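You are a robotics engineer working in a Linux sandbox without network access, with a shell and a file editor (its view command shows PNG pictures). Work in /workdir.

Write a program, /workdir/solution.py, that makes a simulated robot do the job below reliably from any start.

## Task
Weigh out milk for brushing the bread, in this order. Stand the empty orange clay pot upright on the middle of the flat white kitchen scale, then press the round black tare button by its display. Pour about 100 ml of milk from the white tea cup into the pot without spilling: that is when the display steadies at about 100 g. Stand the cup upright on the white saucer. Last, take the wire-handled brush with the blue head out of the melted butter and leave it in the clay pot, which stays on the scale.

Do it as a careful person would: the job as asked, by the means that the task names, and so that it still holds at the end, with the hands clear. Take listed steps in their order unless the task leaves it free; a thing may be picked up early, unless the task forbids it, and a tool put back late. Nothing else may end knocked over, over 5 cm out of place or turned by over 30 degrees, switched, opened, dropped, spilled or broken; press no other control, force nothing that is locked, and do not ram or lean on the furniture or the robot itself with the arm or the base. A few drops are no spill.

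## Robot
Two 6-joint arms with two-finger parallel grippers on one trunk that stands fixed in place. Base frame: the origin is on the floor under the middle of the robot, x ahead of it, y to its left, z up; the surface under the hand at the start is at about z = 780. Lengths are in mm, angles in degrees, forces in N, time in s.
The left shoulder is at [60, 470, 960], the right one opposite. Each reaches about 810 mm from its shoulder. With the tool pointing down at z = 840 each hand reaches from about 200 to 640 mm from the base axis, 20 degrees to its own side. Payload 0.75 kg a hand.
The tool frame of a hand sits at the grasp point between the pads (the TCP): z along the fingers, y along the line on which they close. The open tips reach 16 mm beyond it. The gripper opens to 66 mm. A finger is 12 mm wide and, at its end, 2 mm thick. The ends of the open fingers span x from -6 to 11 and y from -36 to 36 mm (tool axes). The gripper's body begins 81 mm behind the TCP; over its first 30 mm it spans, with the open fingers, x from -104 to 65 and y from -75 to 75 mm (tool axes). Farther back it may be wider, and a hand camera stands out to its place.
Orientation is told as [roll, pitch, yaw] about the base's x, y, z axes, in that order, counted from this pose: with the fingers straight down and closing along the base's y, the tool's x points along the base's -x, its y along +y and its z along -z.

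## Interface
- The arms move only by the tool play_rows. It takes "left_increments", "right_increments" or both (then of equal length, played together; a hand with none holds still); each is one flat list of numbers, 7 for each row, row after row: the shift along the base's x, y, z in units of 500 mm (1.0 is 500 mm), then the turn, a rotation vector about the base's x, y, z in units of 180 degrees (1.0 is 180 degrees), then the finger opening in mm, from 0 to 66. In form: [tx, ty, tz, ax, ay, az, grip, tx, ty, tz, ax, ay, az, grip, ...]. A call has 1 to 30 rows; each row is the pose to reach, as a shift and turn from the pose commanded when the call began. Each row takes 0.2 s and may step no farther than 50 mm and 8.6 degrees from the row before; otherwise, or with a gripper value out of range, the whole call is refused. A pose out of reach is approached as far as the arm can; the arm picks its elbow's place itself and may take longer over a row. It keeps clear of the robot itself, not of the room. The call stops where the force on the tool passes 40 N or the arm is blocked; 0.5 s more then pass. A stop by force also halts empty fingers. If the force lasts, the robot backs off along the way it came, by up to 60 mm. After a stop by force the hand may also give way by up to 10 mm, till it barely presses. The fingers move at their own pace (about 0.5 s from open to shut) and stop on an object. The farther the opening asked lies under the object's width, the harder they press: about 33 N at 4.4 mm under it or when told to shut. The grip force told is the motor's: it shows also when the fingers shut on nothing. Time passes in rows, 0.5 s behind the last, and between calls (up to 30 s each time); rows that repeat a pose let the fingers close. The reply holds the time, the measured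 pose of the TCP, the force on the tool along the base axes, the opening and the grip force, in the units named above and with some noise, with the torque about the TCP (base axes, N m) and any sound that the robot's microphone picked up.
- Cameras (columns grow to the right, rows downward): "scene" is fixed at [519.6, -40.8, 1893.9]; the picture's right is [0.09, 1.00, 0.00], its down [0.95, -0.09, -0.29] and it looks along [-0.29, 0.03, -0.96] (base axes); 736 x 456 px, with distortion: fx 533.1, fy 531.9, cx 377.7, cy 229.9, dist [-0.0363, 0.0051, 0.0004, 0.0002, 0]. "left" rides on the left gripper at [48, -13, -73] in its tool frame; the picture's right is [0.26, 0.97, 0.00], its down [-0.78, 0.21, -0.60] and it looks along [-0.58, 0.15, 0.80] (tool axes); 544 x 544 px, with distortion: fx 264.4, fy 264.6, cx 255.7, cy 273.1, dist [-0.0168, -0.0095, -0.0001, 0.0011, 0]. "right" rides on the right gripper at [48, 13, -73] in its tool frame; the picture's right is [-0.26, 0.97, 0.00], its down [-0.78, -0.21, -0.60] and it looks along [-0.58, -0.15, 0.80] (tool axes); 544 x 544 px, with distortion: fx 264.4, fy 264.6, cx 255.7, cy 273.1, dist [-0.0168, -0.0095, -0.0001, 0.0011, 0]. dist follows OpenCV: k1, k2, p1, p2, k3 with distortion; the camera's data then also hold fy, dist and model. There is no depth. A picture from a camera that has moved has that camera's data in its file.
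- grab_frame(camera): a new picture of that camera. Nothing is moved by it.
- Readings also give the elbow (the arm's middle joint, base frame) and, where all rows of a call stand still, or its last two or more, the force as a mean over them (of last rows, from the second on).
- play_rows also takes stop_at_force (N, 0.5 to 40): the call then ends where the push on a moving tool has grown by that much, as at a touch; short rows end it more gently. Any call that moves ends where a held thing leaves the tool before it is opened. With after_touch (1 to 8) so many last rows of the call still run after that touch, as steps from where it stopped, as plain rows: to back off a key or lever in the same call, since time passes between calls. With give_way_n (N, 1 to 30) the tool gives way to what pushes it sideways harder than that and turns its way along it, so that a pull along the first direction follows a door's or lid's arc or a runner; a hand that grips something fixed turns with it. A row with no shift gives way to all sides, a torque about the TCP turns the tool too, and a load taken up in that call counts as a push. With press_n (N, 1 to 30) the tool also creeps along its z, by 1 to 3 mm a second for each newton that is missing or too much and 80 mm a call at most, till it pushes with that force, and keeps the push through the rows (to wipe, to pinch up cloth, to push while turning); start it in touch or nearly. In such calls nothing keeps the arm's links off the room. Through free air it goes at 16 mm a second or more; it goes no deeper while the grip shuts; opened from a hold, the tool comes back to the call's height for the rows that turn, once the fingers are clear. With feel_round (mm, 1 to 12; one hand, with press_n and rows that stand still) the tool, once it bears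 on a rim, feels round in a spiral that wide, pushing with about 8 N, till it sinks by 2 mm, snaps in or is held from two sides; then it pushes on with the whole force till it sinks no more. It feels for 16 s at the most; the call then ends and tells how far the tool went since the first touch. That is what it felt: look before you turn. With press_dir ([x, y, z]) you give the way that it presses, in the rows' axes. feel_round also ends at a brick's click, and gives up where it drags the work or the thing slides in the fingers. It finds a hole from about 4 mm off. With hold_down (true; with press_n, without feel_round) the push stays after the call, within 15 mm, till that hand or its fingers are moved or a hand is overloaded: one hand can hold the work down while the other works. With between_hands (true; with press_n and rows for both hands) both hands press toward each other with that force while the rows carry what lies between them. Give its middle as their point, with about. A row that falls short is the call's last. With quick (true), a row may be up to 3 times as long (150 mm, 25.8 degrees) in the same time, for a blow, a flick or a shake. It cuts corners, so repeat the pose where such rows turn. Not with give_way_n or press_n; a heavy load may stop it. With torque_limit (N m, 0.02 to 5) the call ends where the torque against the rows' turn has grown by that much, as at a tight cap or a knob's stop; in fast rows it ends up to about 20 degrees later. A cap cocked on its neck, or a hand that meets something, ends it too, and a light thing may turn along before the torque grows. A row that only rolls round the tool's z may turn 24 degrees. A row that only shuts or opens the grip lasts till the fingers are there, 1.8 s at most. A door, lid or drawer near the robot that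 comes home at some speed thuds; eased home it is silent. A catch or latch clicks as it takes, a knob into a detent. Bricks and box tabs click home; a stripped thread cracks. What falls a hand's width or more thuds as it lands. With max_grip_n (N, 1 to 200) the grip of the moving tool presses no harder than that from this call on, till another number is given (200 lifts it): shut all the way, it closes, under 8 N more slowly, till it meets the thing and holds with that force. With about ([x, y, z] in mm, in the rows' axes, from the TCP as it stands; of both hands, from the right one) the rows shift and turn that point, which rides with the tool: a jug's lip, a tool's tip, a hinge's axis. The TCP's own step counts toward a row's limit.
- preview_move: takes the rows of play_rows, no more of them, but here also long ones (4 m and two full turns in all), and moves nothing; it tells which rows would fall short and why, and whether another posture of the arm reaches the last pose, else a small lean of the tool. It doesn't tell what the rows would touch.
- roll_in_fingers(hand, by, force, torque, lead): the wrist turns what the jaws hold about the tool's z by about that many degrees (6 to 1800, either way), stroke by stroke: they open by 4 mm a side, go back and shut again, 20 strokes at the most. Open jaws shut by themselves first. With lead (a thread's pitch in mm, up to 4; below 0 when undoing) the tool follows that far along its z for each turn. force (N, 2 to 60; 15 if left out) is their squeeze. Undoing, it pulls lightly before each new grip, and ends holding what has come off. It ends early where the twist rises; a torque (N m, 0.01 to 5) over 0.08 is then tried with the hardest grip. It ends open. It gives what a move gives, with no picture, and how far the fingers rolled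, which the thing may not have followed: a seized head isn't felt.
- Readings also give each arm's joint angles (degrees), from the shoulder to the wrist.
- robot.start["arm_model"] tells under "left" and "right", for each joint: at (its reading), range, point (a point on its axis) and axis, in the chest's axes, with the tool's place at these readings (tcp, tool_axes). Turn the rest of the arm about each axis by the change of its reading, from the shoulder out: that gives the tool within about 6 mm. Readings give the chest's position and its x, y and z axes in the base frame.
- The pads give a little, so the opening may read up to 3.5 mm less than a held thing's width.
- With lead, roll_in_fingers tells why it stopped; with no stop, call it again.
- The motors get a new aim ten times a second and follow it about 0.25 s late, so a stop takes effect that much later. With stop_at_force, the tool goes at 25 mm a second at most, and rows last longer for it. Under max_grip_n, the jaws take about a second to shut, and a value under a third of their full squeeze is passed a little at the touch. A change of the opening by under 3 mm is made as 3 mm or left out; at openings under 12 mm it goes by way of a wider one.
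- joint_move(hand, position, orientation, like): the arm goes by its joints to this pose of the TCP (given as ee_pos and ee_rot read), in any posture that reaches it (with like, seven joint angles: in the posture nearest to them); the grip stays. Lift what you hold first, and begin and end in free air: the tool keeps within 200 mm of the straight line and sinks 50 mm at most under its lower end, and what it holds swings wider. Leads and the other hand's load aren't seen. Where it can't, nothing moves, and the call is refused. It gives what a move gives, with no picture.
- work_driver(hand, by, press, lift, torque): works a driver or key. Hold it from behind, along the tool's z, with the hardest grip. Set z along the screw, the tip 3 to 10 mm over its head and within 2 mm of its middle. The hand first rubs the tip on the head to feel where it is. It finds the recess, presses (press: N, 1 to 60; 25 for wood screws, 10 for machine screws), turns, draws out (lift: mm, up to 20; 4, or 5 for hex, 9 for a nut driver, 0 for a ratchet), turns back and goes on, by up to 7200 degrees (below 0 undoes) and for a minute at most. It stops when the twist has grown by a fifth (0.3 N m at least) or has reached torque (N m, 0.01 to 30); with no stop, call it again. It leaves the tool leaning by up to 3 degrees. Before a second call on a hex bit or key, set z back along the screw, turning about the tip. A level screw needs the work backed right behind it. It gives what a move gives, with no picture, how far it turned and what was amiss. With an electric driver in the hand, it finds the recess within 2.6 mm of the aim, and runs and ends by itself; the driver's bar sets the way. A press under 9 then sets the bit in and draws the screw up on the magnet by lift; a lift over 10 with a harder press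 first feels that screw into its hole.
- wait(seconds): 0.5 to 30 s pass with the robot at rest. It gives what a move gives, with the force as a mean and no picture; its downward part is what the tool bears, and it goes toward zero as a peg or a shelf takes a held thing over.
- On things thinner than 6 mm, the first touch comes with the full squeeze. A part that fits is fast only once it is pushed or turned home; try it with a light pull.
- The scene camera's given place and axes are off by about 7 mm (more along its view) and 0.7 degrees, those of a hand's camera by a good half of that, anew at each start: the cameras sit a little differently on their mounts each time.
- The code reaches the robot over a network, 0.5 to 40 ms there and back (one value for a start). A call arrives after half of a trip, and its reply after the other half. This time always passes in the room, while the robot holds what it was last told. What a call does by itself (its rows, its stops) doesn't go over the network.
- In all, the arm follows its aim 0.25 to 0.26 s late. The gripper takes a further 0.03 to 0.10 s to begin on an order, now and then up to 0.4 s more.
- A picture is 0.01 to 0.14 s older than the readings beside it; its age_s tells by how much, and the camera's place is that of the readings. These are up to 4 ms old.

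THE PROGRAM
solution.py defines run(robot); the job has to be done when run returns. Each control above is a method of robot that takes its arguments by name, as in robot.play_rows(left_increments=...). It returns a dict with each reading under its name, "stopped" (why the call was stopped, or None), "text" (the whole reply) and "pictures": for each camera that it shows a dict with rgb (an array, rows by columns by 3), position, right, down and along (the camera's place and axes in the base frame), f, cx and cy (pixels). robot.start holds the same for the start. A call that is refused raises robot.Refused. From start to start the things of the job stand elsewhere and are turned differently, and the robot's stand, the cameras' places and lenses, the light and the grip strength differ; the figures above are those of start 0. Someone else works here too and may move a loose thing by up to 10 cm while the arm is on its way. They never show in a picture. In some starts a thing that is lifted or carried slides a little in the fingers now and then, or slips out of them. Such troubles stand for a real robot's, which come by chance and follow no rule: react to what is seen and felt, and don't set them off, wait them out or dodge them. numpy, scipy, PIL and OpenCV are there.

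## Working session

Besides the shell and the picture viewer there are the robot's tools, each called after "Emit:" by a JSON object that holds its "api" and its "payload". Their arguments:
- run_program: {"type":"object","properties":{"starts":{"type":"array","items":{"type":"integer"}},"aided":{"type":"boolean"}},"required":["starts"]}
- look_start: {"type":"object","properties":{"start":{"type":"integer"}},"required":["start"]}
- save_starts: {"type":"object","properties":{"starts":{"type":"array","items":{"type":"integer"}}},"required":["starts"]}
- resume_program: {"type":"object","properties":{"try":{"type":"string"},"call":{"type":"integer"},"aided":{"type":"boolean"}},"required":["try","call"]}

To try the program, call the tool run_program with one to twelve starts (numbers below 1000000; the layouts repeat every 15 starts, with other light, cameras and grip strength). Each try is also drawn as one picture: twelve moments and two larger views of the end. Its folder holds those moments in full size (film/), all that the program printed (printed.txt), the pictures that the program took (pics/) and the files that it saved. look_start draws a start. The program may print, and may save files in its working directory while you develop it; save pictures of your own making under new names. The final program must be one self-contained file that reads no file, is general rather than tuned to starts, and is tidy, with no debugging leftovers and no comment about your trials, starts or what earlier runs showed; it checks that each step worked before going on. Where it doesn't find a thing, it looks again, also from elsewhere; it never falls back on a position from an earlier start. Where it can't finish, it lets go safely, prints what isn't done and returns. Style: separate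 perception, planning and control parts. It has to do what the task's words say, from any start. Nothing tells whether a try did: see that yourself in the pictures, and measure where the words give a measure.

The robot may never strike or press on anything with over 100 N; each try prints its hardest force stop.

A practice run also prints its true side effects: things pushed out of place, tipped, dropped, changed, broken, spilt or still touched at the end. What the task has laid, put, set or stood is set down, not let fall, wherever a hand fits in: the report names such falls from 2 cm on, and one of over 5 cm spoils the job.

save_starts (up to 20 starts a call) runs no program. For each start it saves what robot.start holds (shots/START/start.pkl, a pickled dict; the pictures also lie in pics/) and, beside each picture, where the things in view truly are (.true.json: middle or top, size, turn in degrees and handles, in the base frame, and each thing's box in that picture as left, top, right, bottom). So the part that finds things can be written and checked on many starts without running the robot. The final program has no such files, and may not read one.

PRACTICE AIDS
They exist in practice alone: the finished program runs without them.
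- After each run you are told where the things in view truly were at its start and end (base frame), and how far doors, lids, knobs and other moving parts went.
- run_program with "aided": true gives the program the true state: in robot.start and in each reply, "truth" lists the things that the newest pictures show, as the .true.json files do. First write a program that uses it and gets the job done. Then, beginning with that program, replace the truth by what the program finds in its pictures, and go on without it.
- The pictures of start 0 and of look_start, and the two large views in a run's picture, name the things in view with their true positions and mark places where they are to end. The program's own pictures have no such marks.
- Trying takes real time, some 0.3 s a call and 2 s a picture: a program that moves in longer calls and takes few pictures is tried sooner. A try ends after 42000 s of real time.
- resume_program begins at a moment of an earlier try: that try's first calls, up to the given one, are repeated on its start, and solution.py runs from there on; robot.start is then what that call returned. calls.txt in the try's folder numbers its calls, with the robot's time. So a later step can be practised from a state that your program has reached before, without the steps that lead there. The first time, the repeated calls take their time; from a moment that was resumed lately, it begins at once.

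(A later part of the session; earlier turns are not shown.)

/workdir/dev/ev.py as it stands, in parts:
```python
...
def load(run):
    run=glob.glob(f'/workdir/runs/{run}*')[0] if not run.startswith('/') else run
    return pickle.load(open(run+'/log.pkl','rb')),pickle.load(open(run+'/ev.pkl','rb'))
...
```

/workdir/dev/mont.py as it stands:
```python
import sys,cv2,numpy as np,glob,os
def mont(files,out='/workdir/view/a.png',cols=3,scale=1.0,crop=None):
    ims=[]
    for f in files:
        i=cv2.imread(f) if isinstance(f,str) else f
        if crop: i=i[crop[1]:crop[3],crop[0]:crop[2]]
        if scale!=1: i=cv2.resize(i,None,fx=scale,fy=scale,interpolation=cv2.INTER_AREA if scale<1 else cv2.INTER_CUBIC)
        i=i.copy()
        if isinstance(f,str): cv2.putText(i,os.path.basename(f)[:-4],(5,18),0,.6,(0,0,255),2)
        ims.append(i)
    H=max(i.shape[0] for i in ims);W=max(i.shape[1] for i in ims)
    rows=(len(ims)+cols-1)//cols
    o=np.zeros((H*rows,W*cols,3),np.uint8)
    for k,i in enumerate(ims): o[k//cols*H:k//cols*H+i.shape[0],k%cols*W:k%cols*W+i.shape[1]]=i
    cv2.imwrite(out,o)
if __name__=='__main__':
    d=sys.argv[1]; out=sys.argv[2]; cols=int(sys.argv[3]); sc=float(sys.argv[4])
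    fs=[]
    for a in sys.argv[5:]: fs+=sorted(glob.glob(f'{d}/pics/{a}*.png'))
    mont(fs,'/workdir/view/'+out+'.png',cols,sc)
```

View /workdir/view/a.png

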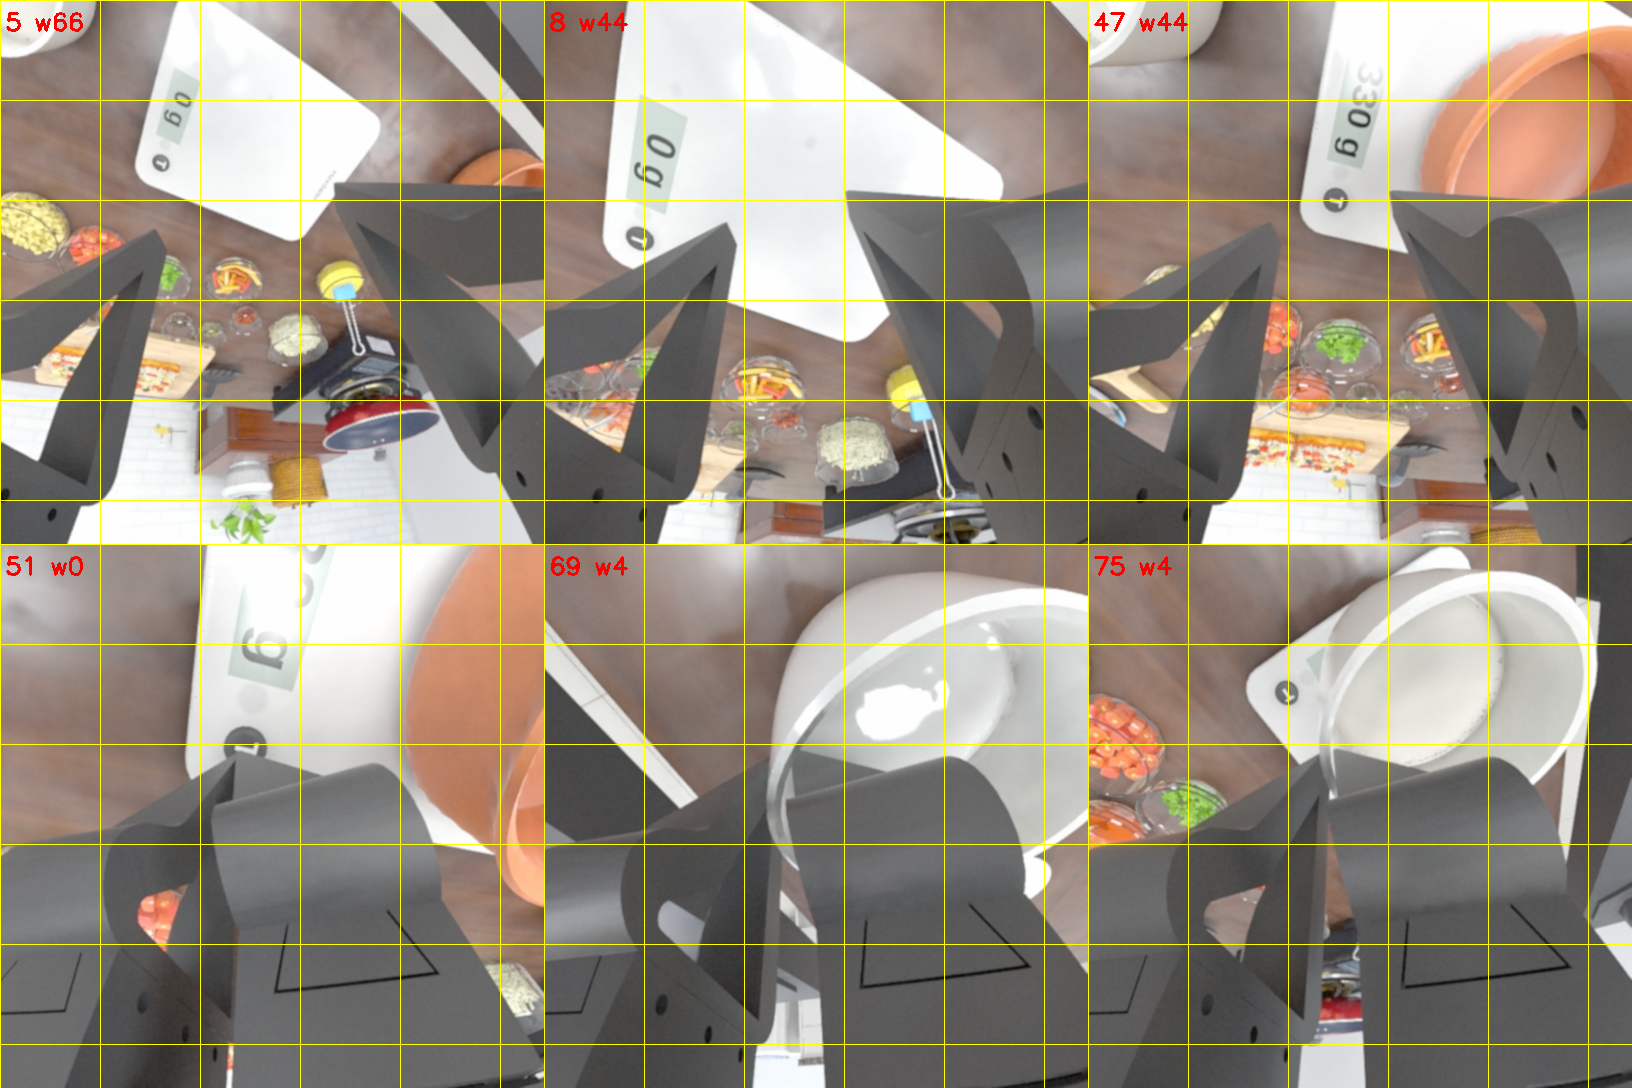

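```bash
cd /workdir/dev; cat k1.py k2.py k3.py; cat > h3.py <<'E'
from lib import *
import json
import matplotlib; 
E
ls ../shots | head -30; python - <<'E'
import pickle,glob,numpy as np
for r in sorted([r for r in glob.glob('/workdir/runs/01[01]_*') if r[-10:]!='010_start4'],key=lambda r:int(r.split('start')[-1]))+['/workdir/runs/014_start0']:
    L=pickle.load(open(r+'/log.pkl','rb')); T={}
    for n,a,d in L[:4]:
        for t in d.get('truth',[]) or []:
            if not(t['name']=='saucer' and 'top' not in t): T.setdefault(t['name'],t)
    f=lambda n,k='centre':tuple(int(v) for v in T[n][k][:2]) if n in T else None
    print(r.split('start')[-1],'scale',f('kitchen scale'),'pot',f('clay pot'),'cup',f('tea cup'),T['tea cup']['yaw'],'saucer',f('saucer','top'),'butter',f('melted butter bowl'),'brush',f('basting brush'))
print({k:(v.get('centre'),v.get('size')) for k,v in T.items() if 'strip' not in k})
E
```

```text
from lib import *
for f in('d_plan','e_ctrl'): exec(open(f'/workdir/src/{f}.py').read())
class Fake: pass
for s in range(15):
    rb=Fake(); rb.start=pickle.load(open(f'../shots/{s}/start.pkl','rb')); body=Body(rb); L=Hand(body,'left'); R=Hand(body,'right')
    import json; T={}
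    for f in glob.glob(f'../shots/{s}/pics/*.true.json'):
        d=json.load(open(f)); d=d if isinstance(d,list) else d.get('things',d)
        for t in d: T.setdefault(t['name'],t)
    for r in [x for x in SURVEY() if x.endswith(f't{s}')]+glob.glob(f'../runs/005_start{s}'): T.update(shots(r)[1]['T'])
    sc=upright(truepos(T,'scale')); L.scale=R.scale=sc; m=lambda h,*p:'%3.0f'%min(map(h.margin,p)); line='%2d %s'%(s,sc.p[:2])
    if s==0: print(L.arm.linkage.lengths,L.camera.p)
    line+=' fing '+m(L,*fingertip_poses(L,sc))+m(R,*fingertip_poses(R,sc))+' watch'+m(L,*watch_way(sc))
    pot,H=pot_grasp(L,upright(truepos(T,'pot'))); L.load,L.hold=POT,H; cur=pot
    Hand.load_pose=property(lambda self:cur)
    g=standing_pose(L,sc(PAN)+62*Z); line+=' pot %s'%pot.p[:2]+m(L,pot@H)+m(L,g@H)+' dy%4.0f'%wrap(g.yaw-pot.yaw); pot=g
    cur,H=cup_grasp(R,upright(truepos(T,'cup'),T['tea cup']['yaw'])); R.load,R.hold=CUP,H; path=plan_pour(R,pot)
    w=level_way(R,cur.shifted(100*Z),path.way_in()[0])
    line+=' cup h%4.0f'%((T['tea cup']['yaw']-cur.yaw)%360)+m(R,cur@H)+' way%3d'%len(w)+m(R,*[p@H for p in w])+' pour %.0f'%path.azimuth+''.join(m(R,p@H) for p in[*path.way_in(),path.tilted(60),path.tilted(75),path.tilted(88)])
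    cur=w[-1]; g=standing_pose(R,truepos(T,'saucer')+77*Z); line+=' sau'+m(R,g@H)+' dy%4.0f'%wrap(g.yaw-cur.yaw)
    cur,H=brush_grasp(L,truebrush(T)); L.load,L.hold=BRUSH,H; g=resting_brush(L,pot); w=level_way(L,cur.shifted(90*Z),g.shifted(70*Z))
    line+=' brush lean %2.0f'%(180-(cur@H).lean)+m(L,cur@H)+' y%4.0f l%3.0f'%(g.yaw,g.lean)+m(L,g@H)+m(L,*[p@H for p in w])
    print(line)
from lib import *
for f in('d_plan','e_ctrl'): exec(open(f'/workdir/src/{f}.py').read())
def balls(K,pose,w):
    B=[]
    for s in(-1,1): B+=[(2,s*(w/2+2),5,13),(0,s*(w/2+6),-25,20),(0,s*(w/2+10),-55,28)]
    B+=[(0,y,-95,36) for y in(-48,-16,16,48)]+[(50,0,-85,28),(-82,0,-108,34),(-45,0,-120,30),(0,0,-135,45),(0,0,-170,48)]
    B=np.array(B,float); q=K.joints(pose); e=K.elbow(q); wr=K.wrist(pose)
    return np.r_[np.c_[pose(B[:,:3]),B[:,3]],[np.r_[wr+(e-wr)*f,58 if f<.4 else 42] for f in np.linspace(0,1,7)]]
def gap(A,B): return (np.linalg.norm(A[:,None,:3]-B[None,:,:3],axis=2)-A[:,None,3]-B[None,:,3]).min()
def segdist(a,b,B):
    d=b-a; t=np.clip((B[:,:3]-a)@d/(d@d),0,1); return (np.linalg.norm(a+t[:,None]*d-B[:,:3],axis=1)-B[:,3]).min()
class Fake: pass
rb=Fake(); rb.start=pickle.load(open(f'../shots/0/start.pkl','rb')); body=Body(rb); L=Hand(body,'left'); R=Hand(body,'right'); R.hold=CUP_HOLD
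def obstacles(sc,tilts=(36,45,55,65,75,88)):
    pot=upright(sc(PAN)+62*Z); path=plan_pour(R,pot); RB=[]
    for th in tilts:
        C=path.tilted(th); RB+=[balls(R.arm.linkage,C@CUP_HOLD,4),np.c_[C([[0,0,-20],[0,0,-55],[-60,0,-40],[-43,-43,-40],[0,-60,-40]]),[48,45,25,25,25]]]
    return np.concatenate(RB),np.array([np.r_[pot.p+[0,0,-15]+42*heading(a),20] for a in range(0,360,30)])
if __name__=='__main__':
  for xy in[(360,0),(360,50),(410,0),(410,-50),(360,-50)]:
    sc=upright([*xy,797.5]); RB,PB=obstacles(sc); way=watch_way(sc); print(xy,[round(L.margin(p)) for p in way]); W=way[-1]; cam=W(L.camera.p); disp=sc(DISPLAY)
    for roll,pan in product((0,-10,-20,-30),(0,-10,-20)):
        Rm=turn(pan*Z)@turn(roll*unit(disp-cam)); T=Pose(cam+Rm@(W.p-cam),Rm@W.R); B=balls(L.arm.linkage,T,44); d=(T@L.camera).inverse()(disp); u=264*d[:2]/d[2]+[256,273]
        if xy in((360,0),(410,-50),(360,-50)): print('   ',roll,pan,'margin %3.0f armgap %3.0f potgap %3.0f low %4.0f los %3.0f'%(L.margin(T),gap(B,RB),gap(B,PB),(B[:,2]-B[:,3]).min(),min(segdist(cam,disp+[s,8,0],np.r_[RB,PB]) for s in(-28,28))),u,T.R[:,2].round(2).tolist())
from k2 import *
for xy in[(360,0),(360,50),(410,0),(410,-50),(360,-50)]:
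    sc=upright([*xy,797.5]); RB,PB=obstacles(sc); R0,_=obstacles(sc,(36,)); way=[park_pose(1)]+watch_way(sc)
    print(xy,[round(L.margin(p)) for p in way],[round(min(gap(balls(L.arm.linkage,a.toward(b,s),44),R0) for s in np.linspace(0,1,8))) for a,b in zip(way,way[1:])],round(gap(balls(L.arm.linkage,way[-1],44),RB)))
0
1
10
11
12
13
14
15
16
17
18
19
2
3
4
5
6
7
8
9
1 scale (360, 0) pot (261, 225) cup (385, -204) -106.0 saucer (268, -375) butter (480, 220) brush (509, 250)
2 scale (360, 0) pot (299, 198) cup (351, -190) 150.0 saucer (393, -371) butter (480, 220) brush (509, 250)
3 scale (360, -50) pot (300, 185) cup (279, -240) -174.0 saucer (383, -470) butter (480, 170) brush (509, 200)
4 scale (360, 0) pot (344, 230) cup (266, -193) -3.0 saucer (265, -472) butter (480, 220) brush (509, 250)
5 scale (360, 0) pot (301, 193) cup (394, -197) -5.0 saucer (264, -372) butter (480, 220) brush (509, 250)
6 scale (360, -50) pot (307, 181) cup (250, -236) -13.0 saucer (405, -383) butter (480, 170) brush (509, 200)
7 scale (360, -50) pot (276, 179) cup (307, -257) 13.0 saucer (380, -444) butter (480, 170) brush (509, 200)
8 scale (410, 0) pot (346, 249) cup (384, -179) 170.0 saucer (408, -448) butter (530, 220) brush (559, 250)
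9 scale (410, -50) pot (343, 259) cup (371, -226) -12.0 saucer (348, -450) butter (530, 170) brush (559, 200)
10 scale (360, 0) pot (262, 251) cup (372, -198) -76.0 saucer (309, -394) butter (480, 220) brush (509, 250)
11 scale (360, -50) pot (340, 267) cup (396, -247) -13.0 saucer (360, -489) butter (480, 170) brush (509, 200)
12 scale (360, -50) pot (276, 223) cup (274, -255) -119.0 saucer (353, -517) butter (480, 170) brush (509, 200)
13 scale (360, 50) pot (302, 316) cup (338, -147) -89.0 saucer (294, -381) butter (480, 270) brush (510, 300)
14 scale (360, 50) pot (274, 259) cup (355, -136) 91.0 saucer (341, -367) butter (480, 270) brush (510, 300)
0 scale (360, 0) pot (272, 298) cup (322, -221) -83.0 saucer (377, -440) butter (480, 220) brush (509, 250)
{'clay pot': ([272.0, 298.0, 812.0], [120.0, 117.0, 63.0]), 'kitchen scale pan': (None, [146.0, 140.0]), 'kitchen scale tare button': ([415.0, -86.0, 799.0], None), 'tea cup': ([322.0, -221.0, 823.0], [122.0, 86.0, 85.0]), 'saucer': (None, [69.0, 69.0]), 'basting brush': ([509.0, 250.0, 831.0], [148.0, 34.0, 9.0]), 'kitchen scale': ([360.0, 0.0, 789.0], [170.0, 220.0, 18.0]), 'melted butter bowl': ([480.0, 220.0, 802.0], [77.0, 75.0, 43.0]), 'grated cheese bowl': ([632.0, 230.0, 807.0], [111.0, 108.0, 53.0]), 'pan support': ([703.0, 466.0, 883.0], [173.0, 173.0, 32.0])}
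```

```bash
cd /workdir/runs; for r in 00[2-9]_* 012* 013*; do echo "== $r $(wc -l < $r/calls.txt) calls; $(ls $r/pics | wc -l) pics"; tail -n 25 $r/printed.txt | cut -c1-150 | grep -v '^$' | tail -n 6; done
```

```text
== 002_start0 58 calls; 66 pics
 left t 51.4 p [329.4   3.3 949.5] err [-0.6  3.3 -0.5] [ 0.3 -0.5 -0.2] F [-12.4, 23.1, -6.9] T [-0.44, -0.14, -0.03] w 66.0 0.0 q [60.2, 40.1, 0.0, 
 left t 53.9 p [438.6 218.6 967.4] err [ -1.4  -1.4 -12.6] [ 1.   0.9 -0. ] F [14.3, -10.9, 0.8] T [0.12, -0.01, 0.02] w 66.0 0.0 q [33.7, 21.1, 0.0, 
 left t 56.3 p [496.2 239.6 930.8] err [-3.8 -0.4  0.8] [ 0.8 -0.1 -0.3] F [-17.0, 8.9, -2.5] T [-0.19, -0.2, -0.01] w 66.0 0.0 q [28.1, 29.7, 0.0, 71
 left t 60.2 p [477.2 280.7 916.5] err [ -2.8   0.7 -13.5] [0.  2.4 0.1] F [18.1, -9.2, 0.1] T [0.27, 0.39, -0.02] w 66.0 0.1 q [24.0, 24.8, 0.0, 82.9
 left t 62.7 p [497.3 242.5 916.1] err [ -2.7   2.5 -13.9] [ 0.9  1.5 -0.1] F [15.9, -9.3, -0.4] T [0.2, 0.4, 0.13] w 66.0 0.0 q [31.6, 20.7, 0.0, 91.
 left t 64.8 p [ 353.9  301.1 1045. ] err [ 3.9  1.1 -5. ] [ 0.5  0.5 -0.2] F [10.2, -6.6, 0.2] T [-0.15, -0.42, 0.06] w 66.0 0.1 q [30.0, -3.4, 0.0, 
== 003_start0 90 calls; 46 pics
  File "solution.py", line 210, in follow
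    self.play(steps, **options)
    ~~~~~~~~~^^^^^^^^^^^^^^^^^^
  File "solution.py", line 194, in play
    raise Halted(self.reading["stopped"])
<run_path>.Halted: stopped in row 21 (right hand): the force on the tool passed its limit at 40 N (the readings are from after the stop) (hand on the 
== 004_start0 82 calls; 46 pics
  File "solution.py", line 210, in follow
    self.play(steps, **options)
    ~~~~~~~~~^^^^^^^^^^^^^^^^^^
  File "solution.py", line 194, in play
    raise Halted(self.reading["stopped"])
<run_path>.Halted: stopped in row 4 (right hand): the force on the tool passed its limit at 40 N (the readings are from after the stop); the commanded
== 005_start0 214 calls; 168 pics
lower right #207 t 260.8 p [ 407.9 -468.1  860. ] err [ 0.9 -0.1  2.   0.  -0.4 -0.4] F [3.6, -3.6, 7.4] T [0.24, 0.44, 0.05] w 3.0 32.8
lower right #208 t 262.6 p [ 408.9 -468.   859.1] err [ 1.9 -0.   5.1 -0.  -0.8 -0. ] F [-4.7, -2.3, 16.3] T [0.24, 0.57, 0.1] w 3.0 32.2
lower right #209 t 264.3 p [ 410.7 -468.5  858.6] err [ 3.7 -0.5  7.6 -0.2 -1.2 -0.1] F [-6.7, -4.0, 27.2] T [0.15, 0.81, 0.19] w 3.2 33.3
   truth ['tea cup', [392.0, -430.0, 827.0], 47.0, 2, [783.0, 871.0]]
TEXT 211 right hand out of reach, approached as far as the arm can: row 1 (row 1: the arm can't take that pose from this posture; short by 0.0 mm and 
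   truth ['tea cup', [391.0, -429.0, 827.0], 47.0, 0, [784.0, 869.0]]
== 006_start0 97 calls; 12 pics
t 141.8 lip [ 0.2  5.8 64.7] tilt 43
t 143.9 lip [ 6.5  9.8 51. ] tilt 58
t 146.3 lip [ 8.7 11.6 63.4] tilt 72
== 007_start0 131 calls; 46 pics
t 158.0 lip [ 8.3 22.9 32.4] tilt 56
t 161.7 lip [10.6 23.3 32.9] tilt 59
t 165.4 lip [ 9.9 24.4 34.5] tilt 61
t 169.0 lip [ 9.  24.9 36.4] tilt 62
t 172.7 lip [10.5 23.7 34.9] tilt 65
t 176.3 lip [ 9.6 24.4 38.8] tilt 66
== 008_start0 127 calls; 46 pics
t 151.4 lip [ -1.7 -19.1  55.4] tilt 56
t 155.1 lip [ -1.4 -17.7  49.9] tilt 59
t 158.7 lip [ -0.2 -18.2  44.7] tilt 60
t 162.4 lip [ -0.8 -19.5  45.2] tilt 63
t 166.0 lip [  1.3 -18.9  47.1] tilt 64
t 169.7 lip [  2.7 -18.9  45.8] tilt 66
== 009_start0 266 calls; 30 pics
TEXT 47 heard: click
lower left #47 t 351.5 p [322.9  77.5 871.4] err [-1.1  2.1 -3.4  1.1  1.7 -5. ] F [-9.3, 13.6, -4.0] T [-0.22, -0.13, -0.05] w 8.4 31.8
   truth ['basting brush', [341.0, 51.0, 848.0], 118.0, 37, [799.0, 896.0]]
   truth ['basting brush', [333.0, 67.0, 802.0], 118.0, 0, [798.0, 807.0]]
TEXT 51 left hand out of reach, approached as far as the arm can: row 3 (row 3: joint 6 at its end (1 is at the shoulder); short by 20.0 mm and 2.0 de
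   truth ['basting brush', [333.0, 67.0, 802.0], 118.0, 0, [798.0, 807.0]]
== 012_start0 49 calls; 36 pics
  File "solution.py", line 210, in follow
    self.play(steps, **options)
    ~~~~~~~~~^^^^^^^^^^^^^^^^^^
  File "solution.py", line 194, in play
    raise Halted(self.reading["stopped"])
<run_path>.Halted: stopped in row 5 (left hand): the force on the tool passed its limit at 42 N (the readings are from after the stop); the commanded 
== 013_start0 75 calls; 76 pics
```

```bash
cd /workdir/dev; ls ../runs/007_start0/film; python - <<'E'
from mont import mont
import glob
fs=[sorted(glob.glob(f'/workdir/runs/{r}_start0/film/*.png'))[-1] for r in('005','006','007','008')]
print(fs); mont(fs,cols=2,scale=1.0)
E
tail -n 22 ../runs/006_start0/solution.py;  tail -n 22 ../runs/008_start0/solution.py
```

```text
00_131s.png
01_139s.png
02_139s.png
03_147s.png
04_157s.png
05_157s.png
06_165s.png
07_165s.png
08_175s.png
09_184s.png
10_184s.png
11_184s.png
['/workdir/runs/005_start0/film/11_270s.png', '/workdir/runs/006_start0/film/11_153s.png', '/workdir/runs/007_start0/film/11_184s.png', '/workdir/runs/008_start0/film/11_177s.png']
np.set_printoptions(suppress=True,precision=1,linewidth=200)
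np.set_printoptions(suppress=True,precision=1,linewidth=200)
def run(robot):
    r=Rec(robot); L=Arm(r,'left'); R=Arm(r,'right'); T=r.truth; R.grip=0.
    def pic(c): r.grab_frame(camera=c)
    def lip():
        c=T['tea cup']; t=np.radians(c['tilt']); h=heading(c['yaw']); hd=np.cos(t)*h+np.sin(t)*Z; up=-np.sin(t)*h+np.cos(t)*Z
        p=np.array(c['centre'])-(17.7+43)*hd+42.5*up
        print('t',R.reading['time_s'],'lip',p-[361,20,861],'tilt',c['tilt'])
    try:
        HOLD=Pose([0,41,-15],turn(10*Y)@np.diag([1.,-1,-1])); psi=257; pan=np.array([352,20,0.])
        def pour(th):
            lipz=861+GAP+min(85*np.cos(np.radians(th)),(55-BACK)/np.tan(np.radians(max(th,1))))+max(th-58,0)*RISE
            return upright(np.r_[pan[:2],lipz]-BACK*heading(psi),psi)@Pose(R=turn(th*Y))@Pose([-43,0,0])@HOLD
        R.move(pour(42),turn_speed=6,speed=30); R.settle(pour(42)); pic('left'); lip()
        for a,b,n,w in PLAN:
            if n: R.follow([pour(t) for t in np.linspace(a,b,n+1)[1:]])
            pic('left'); lip()
            if w: R.wait(w); pic('left')
        R.move(pour(40),speed=50,turn_speed=20); R.wait(2); pic('left'); pic('scene')
    finally: r.save()
GAP=16;BACK=8;RISE=1.5;PLAN=[(42,56,8,0),(56,68,8,1)]
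np.set_printoptions(suppress=True,precision=1,linewidth=200)
np.set_printoptions(suppress=True,precision=1,linewidth=200)
def run(robot):
    r=Rec(robot); L=Arm(r,'left'); R=Arm(r,'right'); T=r.truth; R.grip=0.
    def pic(c): r.grab_frame(camera=c)
    def lip():
        c=T['tea cup']; t=np.radians(c['tilt']); h=heading(c['yaw']); hd=np.cos(t)*h+np.sin(t)*Z; up=-np.sin(t)*h+np.cos(t)*Z
        p=np.array(c['centre'])-(17.7+43)*hd+42.5*up
        print('t',R.reading['time_s'],'lip',p-[361,20,861],'tilt',c['tilt'])
    try:
        HOLD=Pose([0,41,-15],turn(10*Y)@np.diag([1.,-1,-1])); psi=257; pan=np.array([352,20,0.])
        def pour(th):
            lipz=861+GAP+min(85*np.cos(np.radians(th)),(55-BACK)/np.tan(np.radians(max(th,1))))+max(th-58,0)*RISE
            return upright(np.r_[pan[:2],lipz]-BACK*heading(psi),psi)@Pose(R=turn(th*Y))@Pose([-43,0,0])@HOLD
        R.move(pour(42),turn_speed=6,speed=30); R.settle(pour(42)); pic('left'); lip()
        for a,b,n,w in PLAN:
            if n: R.follow([pour(t) for t in np.linspace(a,b,n+1)[1:]])
            pic('left'); lip()
            if w: R.wait(w); pic('left')
        R.move(pour(40),speed=50,turn_speed=20); R.wait(2); pic('left'); pic('scene')
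    finally: r.save()
GAP=0;BACK=-22;RISE=1.0;PLAN=[(t-2,t,3,2) for t in range(46,66,2)]
```

View /workdir/view/a.png

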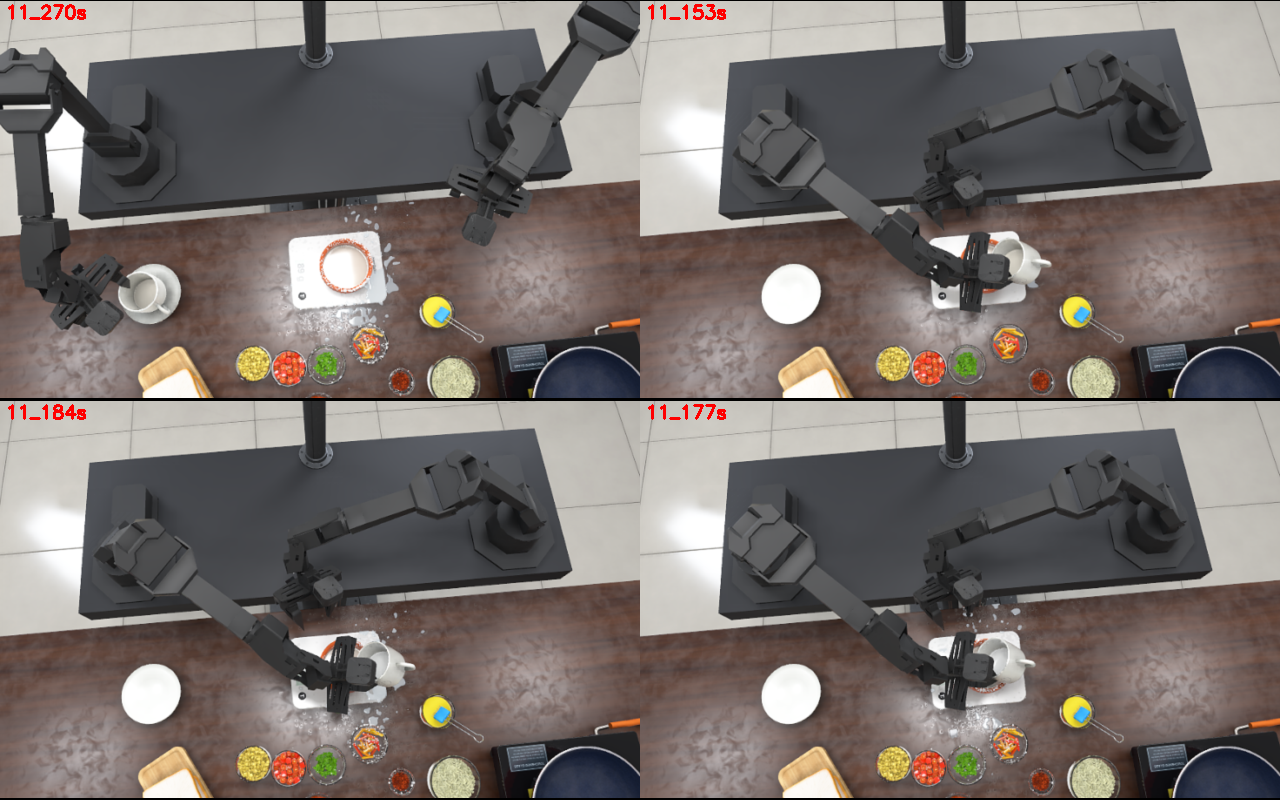

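```bash
cd /workdir/dev; python ev.py 014 83,115,118,126,128,130,132,163,167 3 0.9
```

```text
Traceback (most recent call last):
  File "/workdir/dev/ev.py", line 26, in <module>
    show(sys.argv[1],[int(x) for x in sys.argv[2].split(',')],cols=int(sys.argv[3]) if len(sys.argv)>3 else 4,scale=float(sys.argv[4]) if len(sys.argv)>4 else .7)
    ~~~~^^^^^^^^^^^^^^^^^^^^^^^^^^^^^^^^^^^^^^^^^^^^^^^^^^^^^^^^^^^^^^^^^^^^^^^^^^^^^^^^^^^^^^^^^^^^^^^^^^^^^^^^^^^^^^^^^^^^^^^^^^^^^^^^^^^^^^^^^^^^^^^^^^^^^^^^^^
  File "/workdir/dev/ev.py", line 22, in show
    v=view_at(L,E,i); it=[((CLOSE_UPS if e['f']=='track_held' else THINGS)[e['thing']],Pose(*e['res'])) for e in E if e['i']==i and e.get('res')]
  File "/workdir/dev/ev.py", line 7, in view_at
    c=L[i][1]['camera']; v=View(L[i][2]['pictures'][c]); v.i=i
      ~~~~~~~^^^^^^^^^^
KeyError: 'camera'
```

View /workdir/view/a.png

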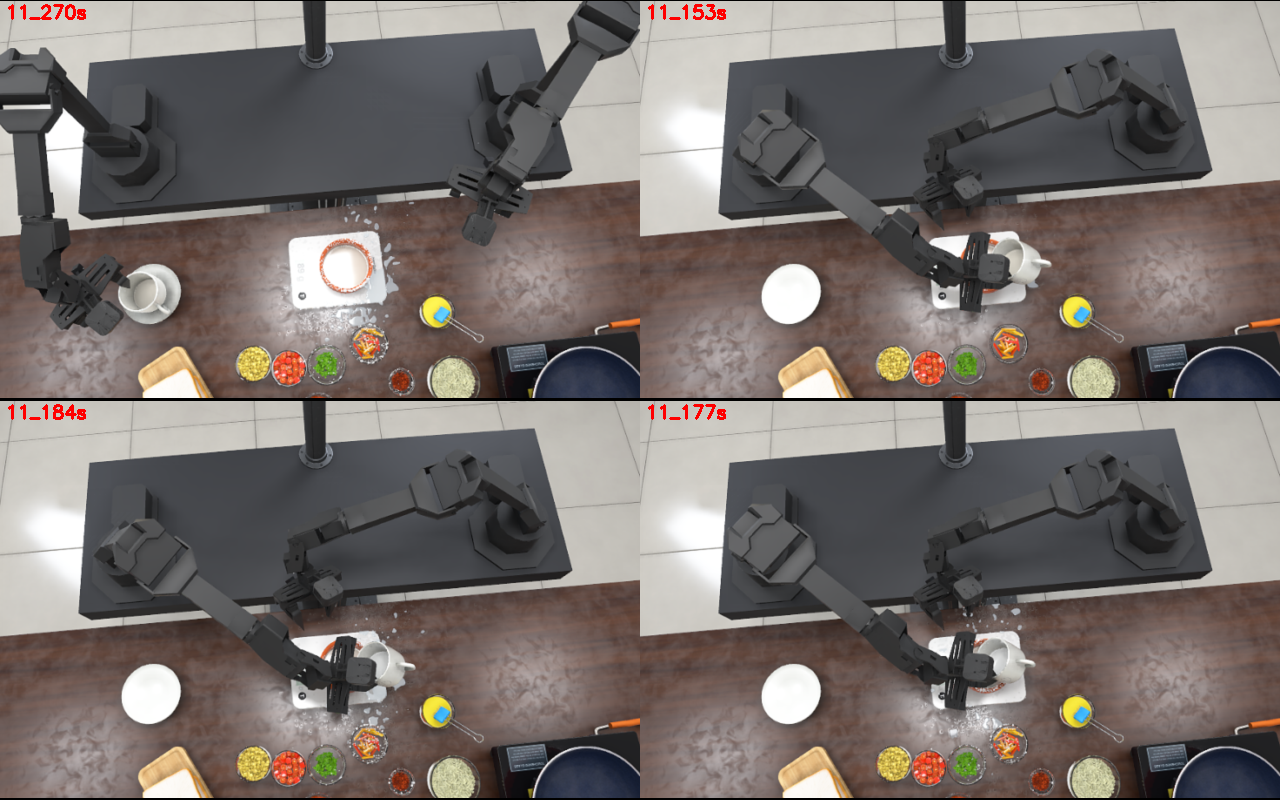

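```bash
cd /workdir/dev; python -c "
from ev import *
L,E=load('014'); print([e['i'] for e in E if e['f']=='view'][20:])"; python ev.py 014 83,115,118,127,129,131,133,164,167 3 0.9
```

```text
[75, 77, 83, 84, 86, 88, 90, 92, 94, 96, 98, 100, 102, 104, 106, 111, 114, 115, 118, 127, 129, 131, 133, 136, 138, 140, 143, 145, 151, 153, 156, 161, 164, 167]
```

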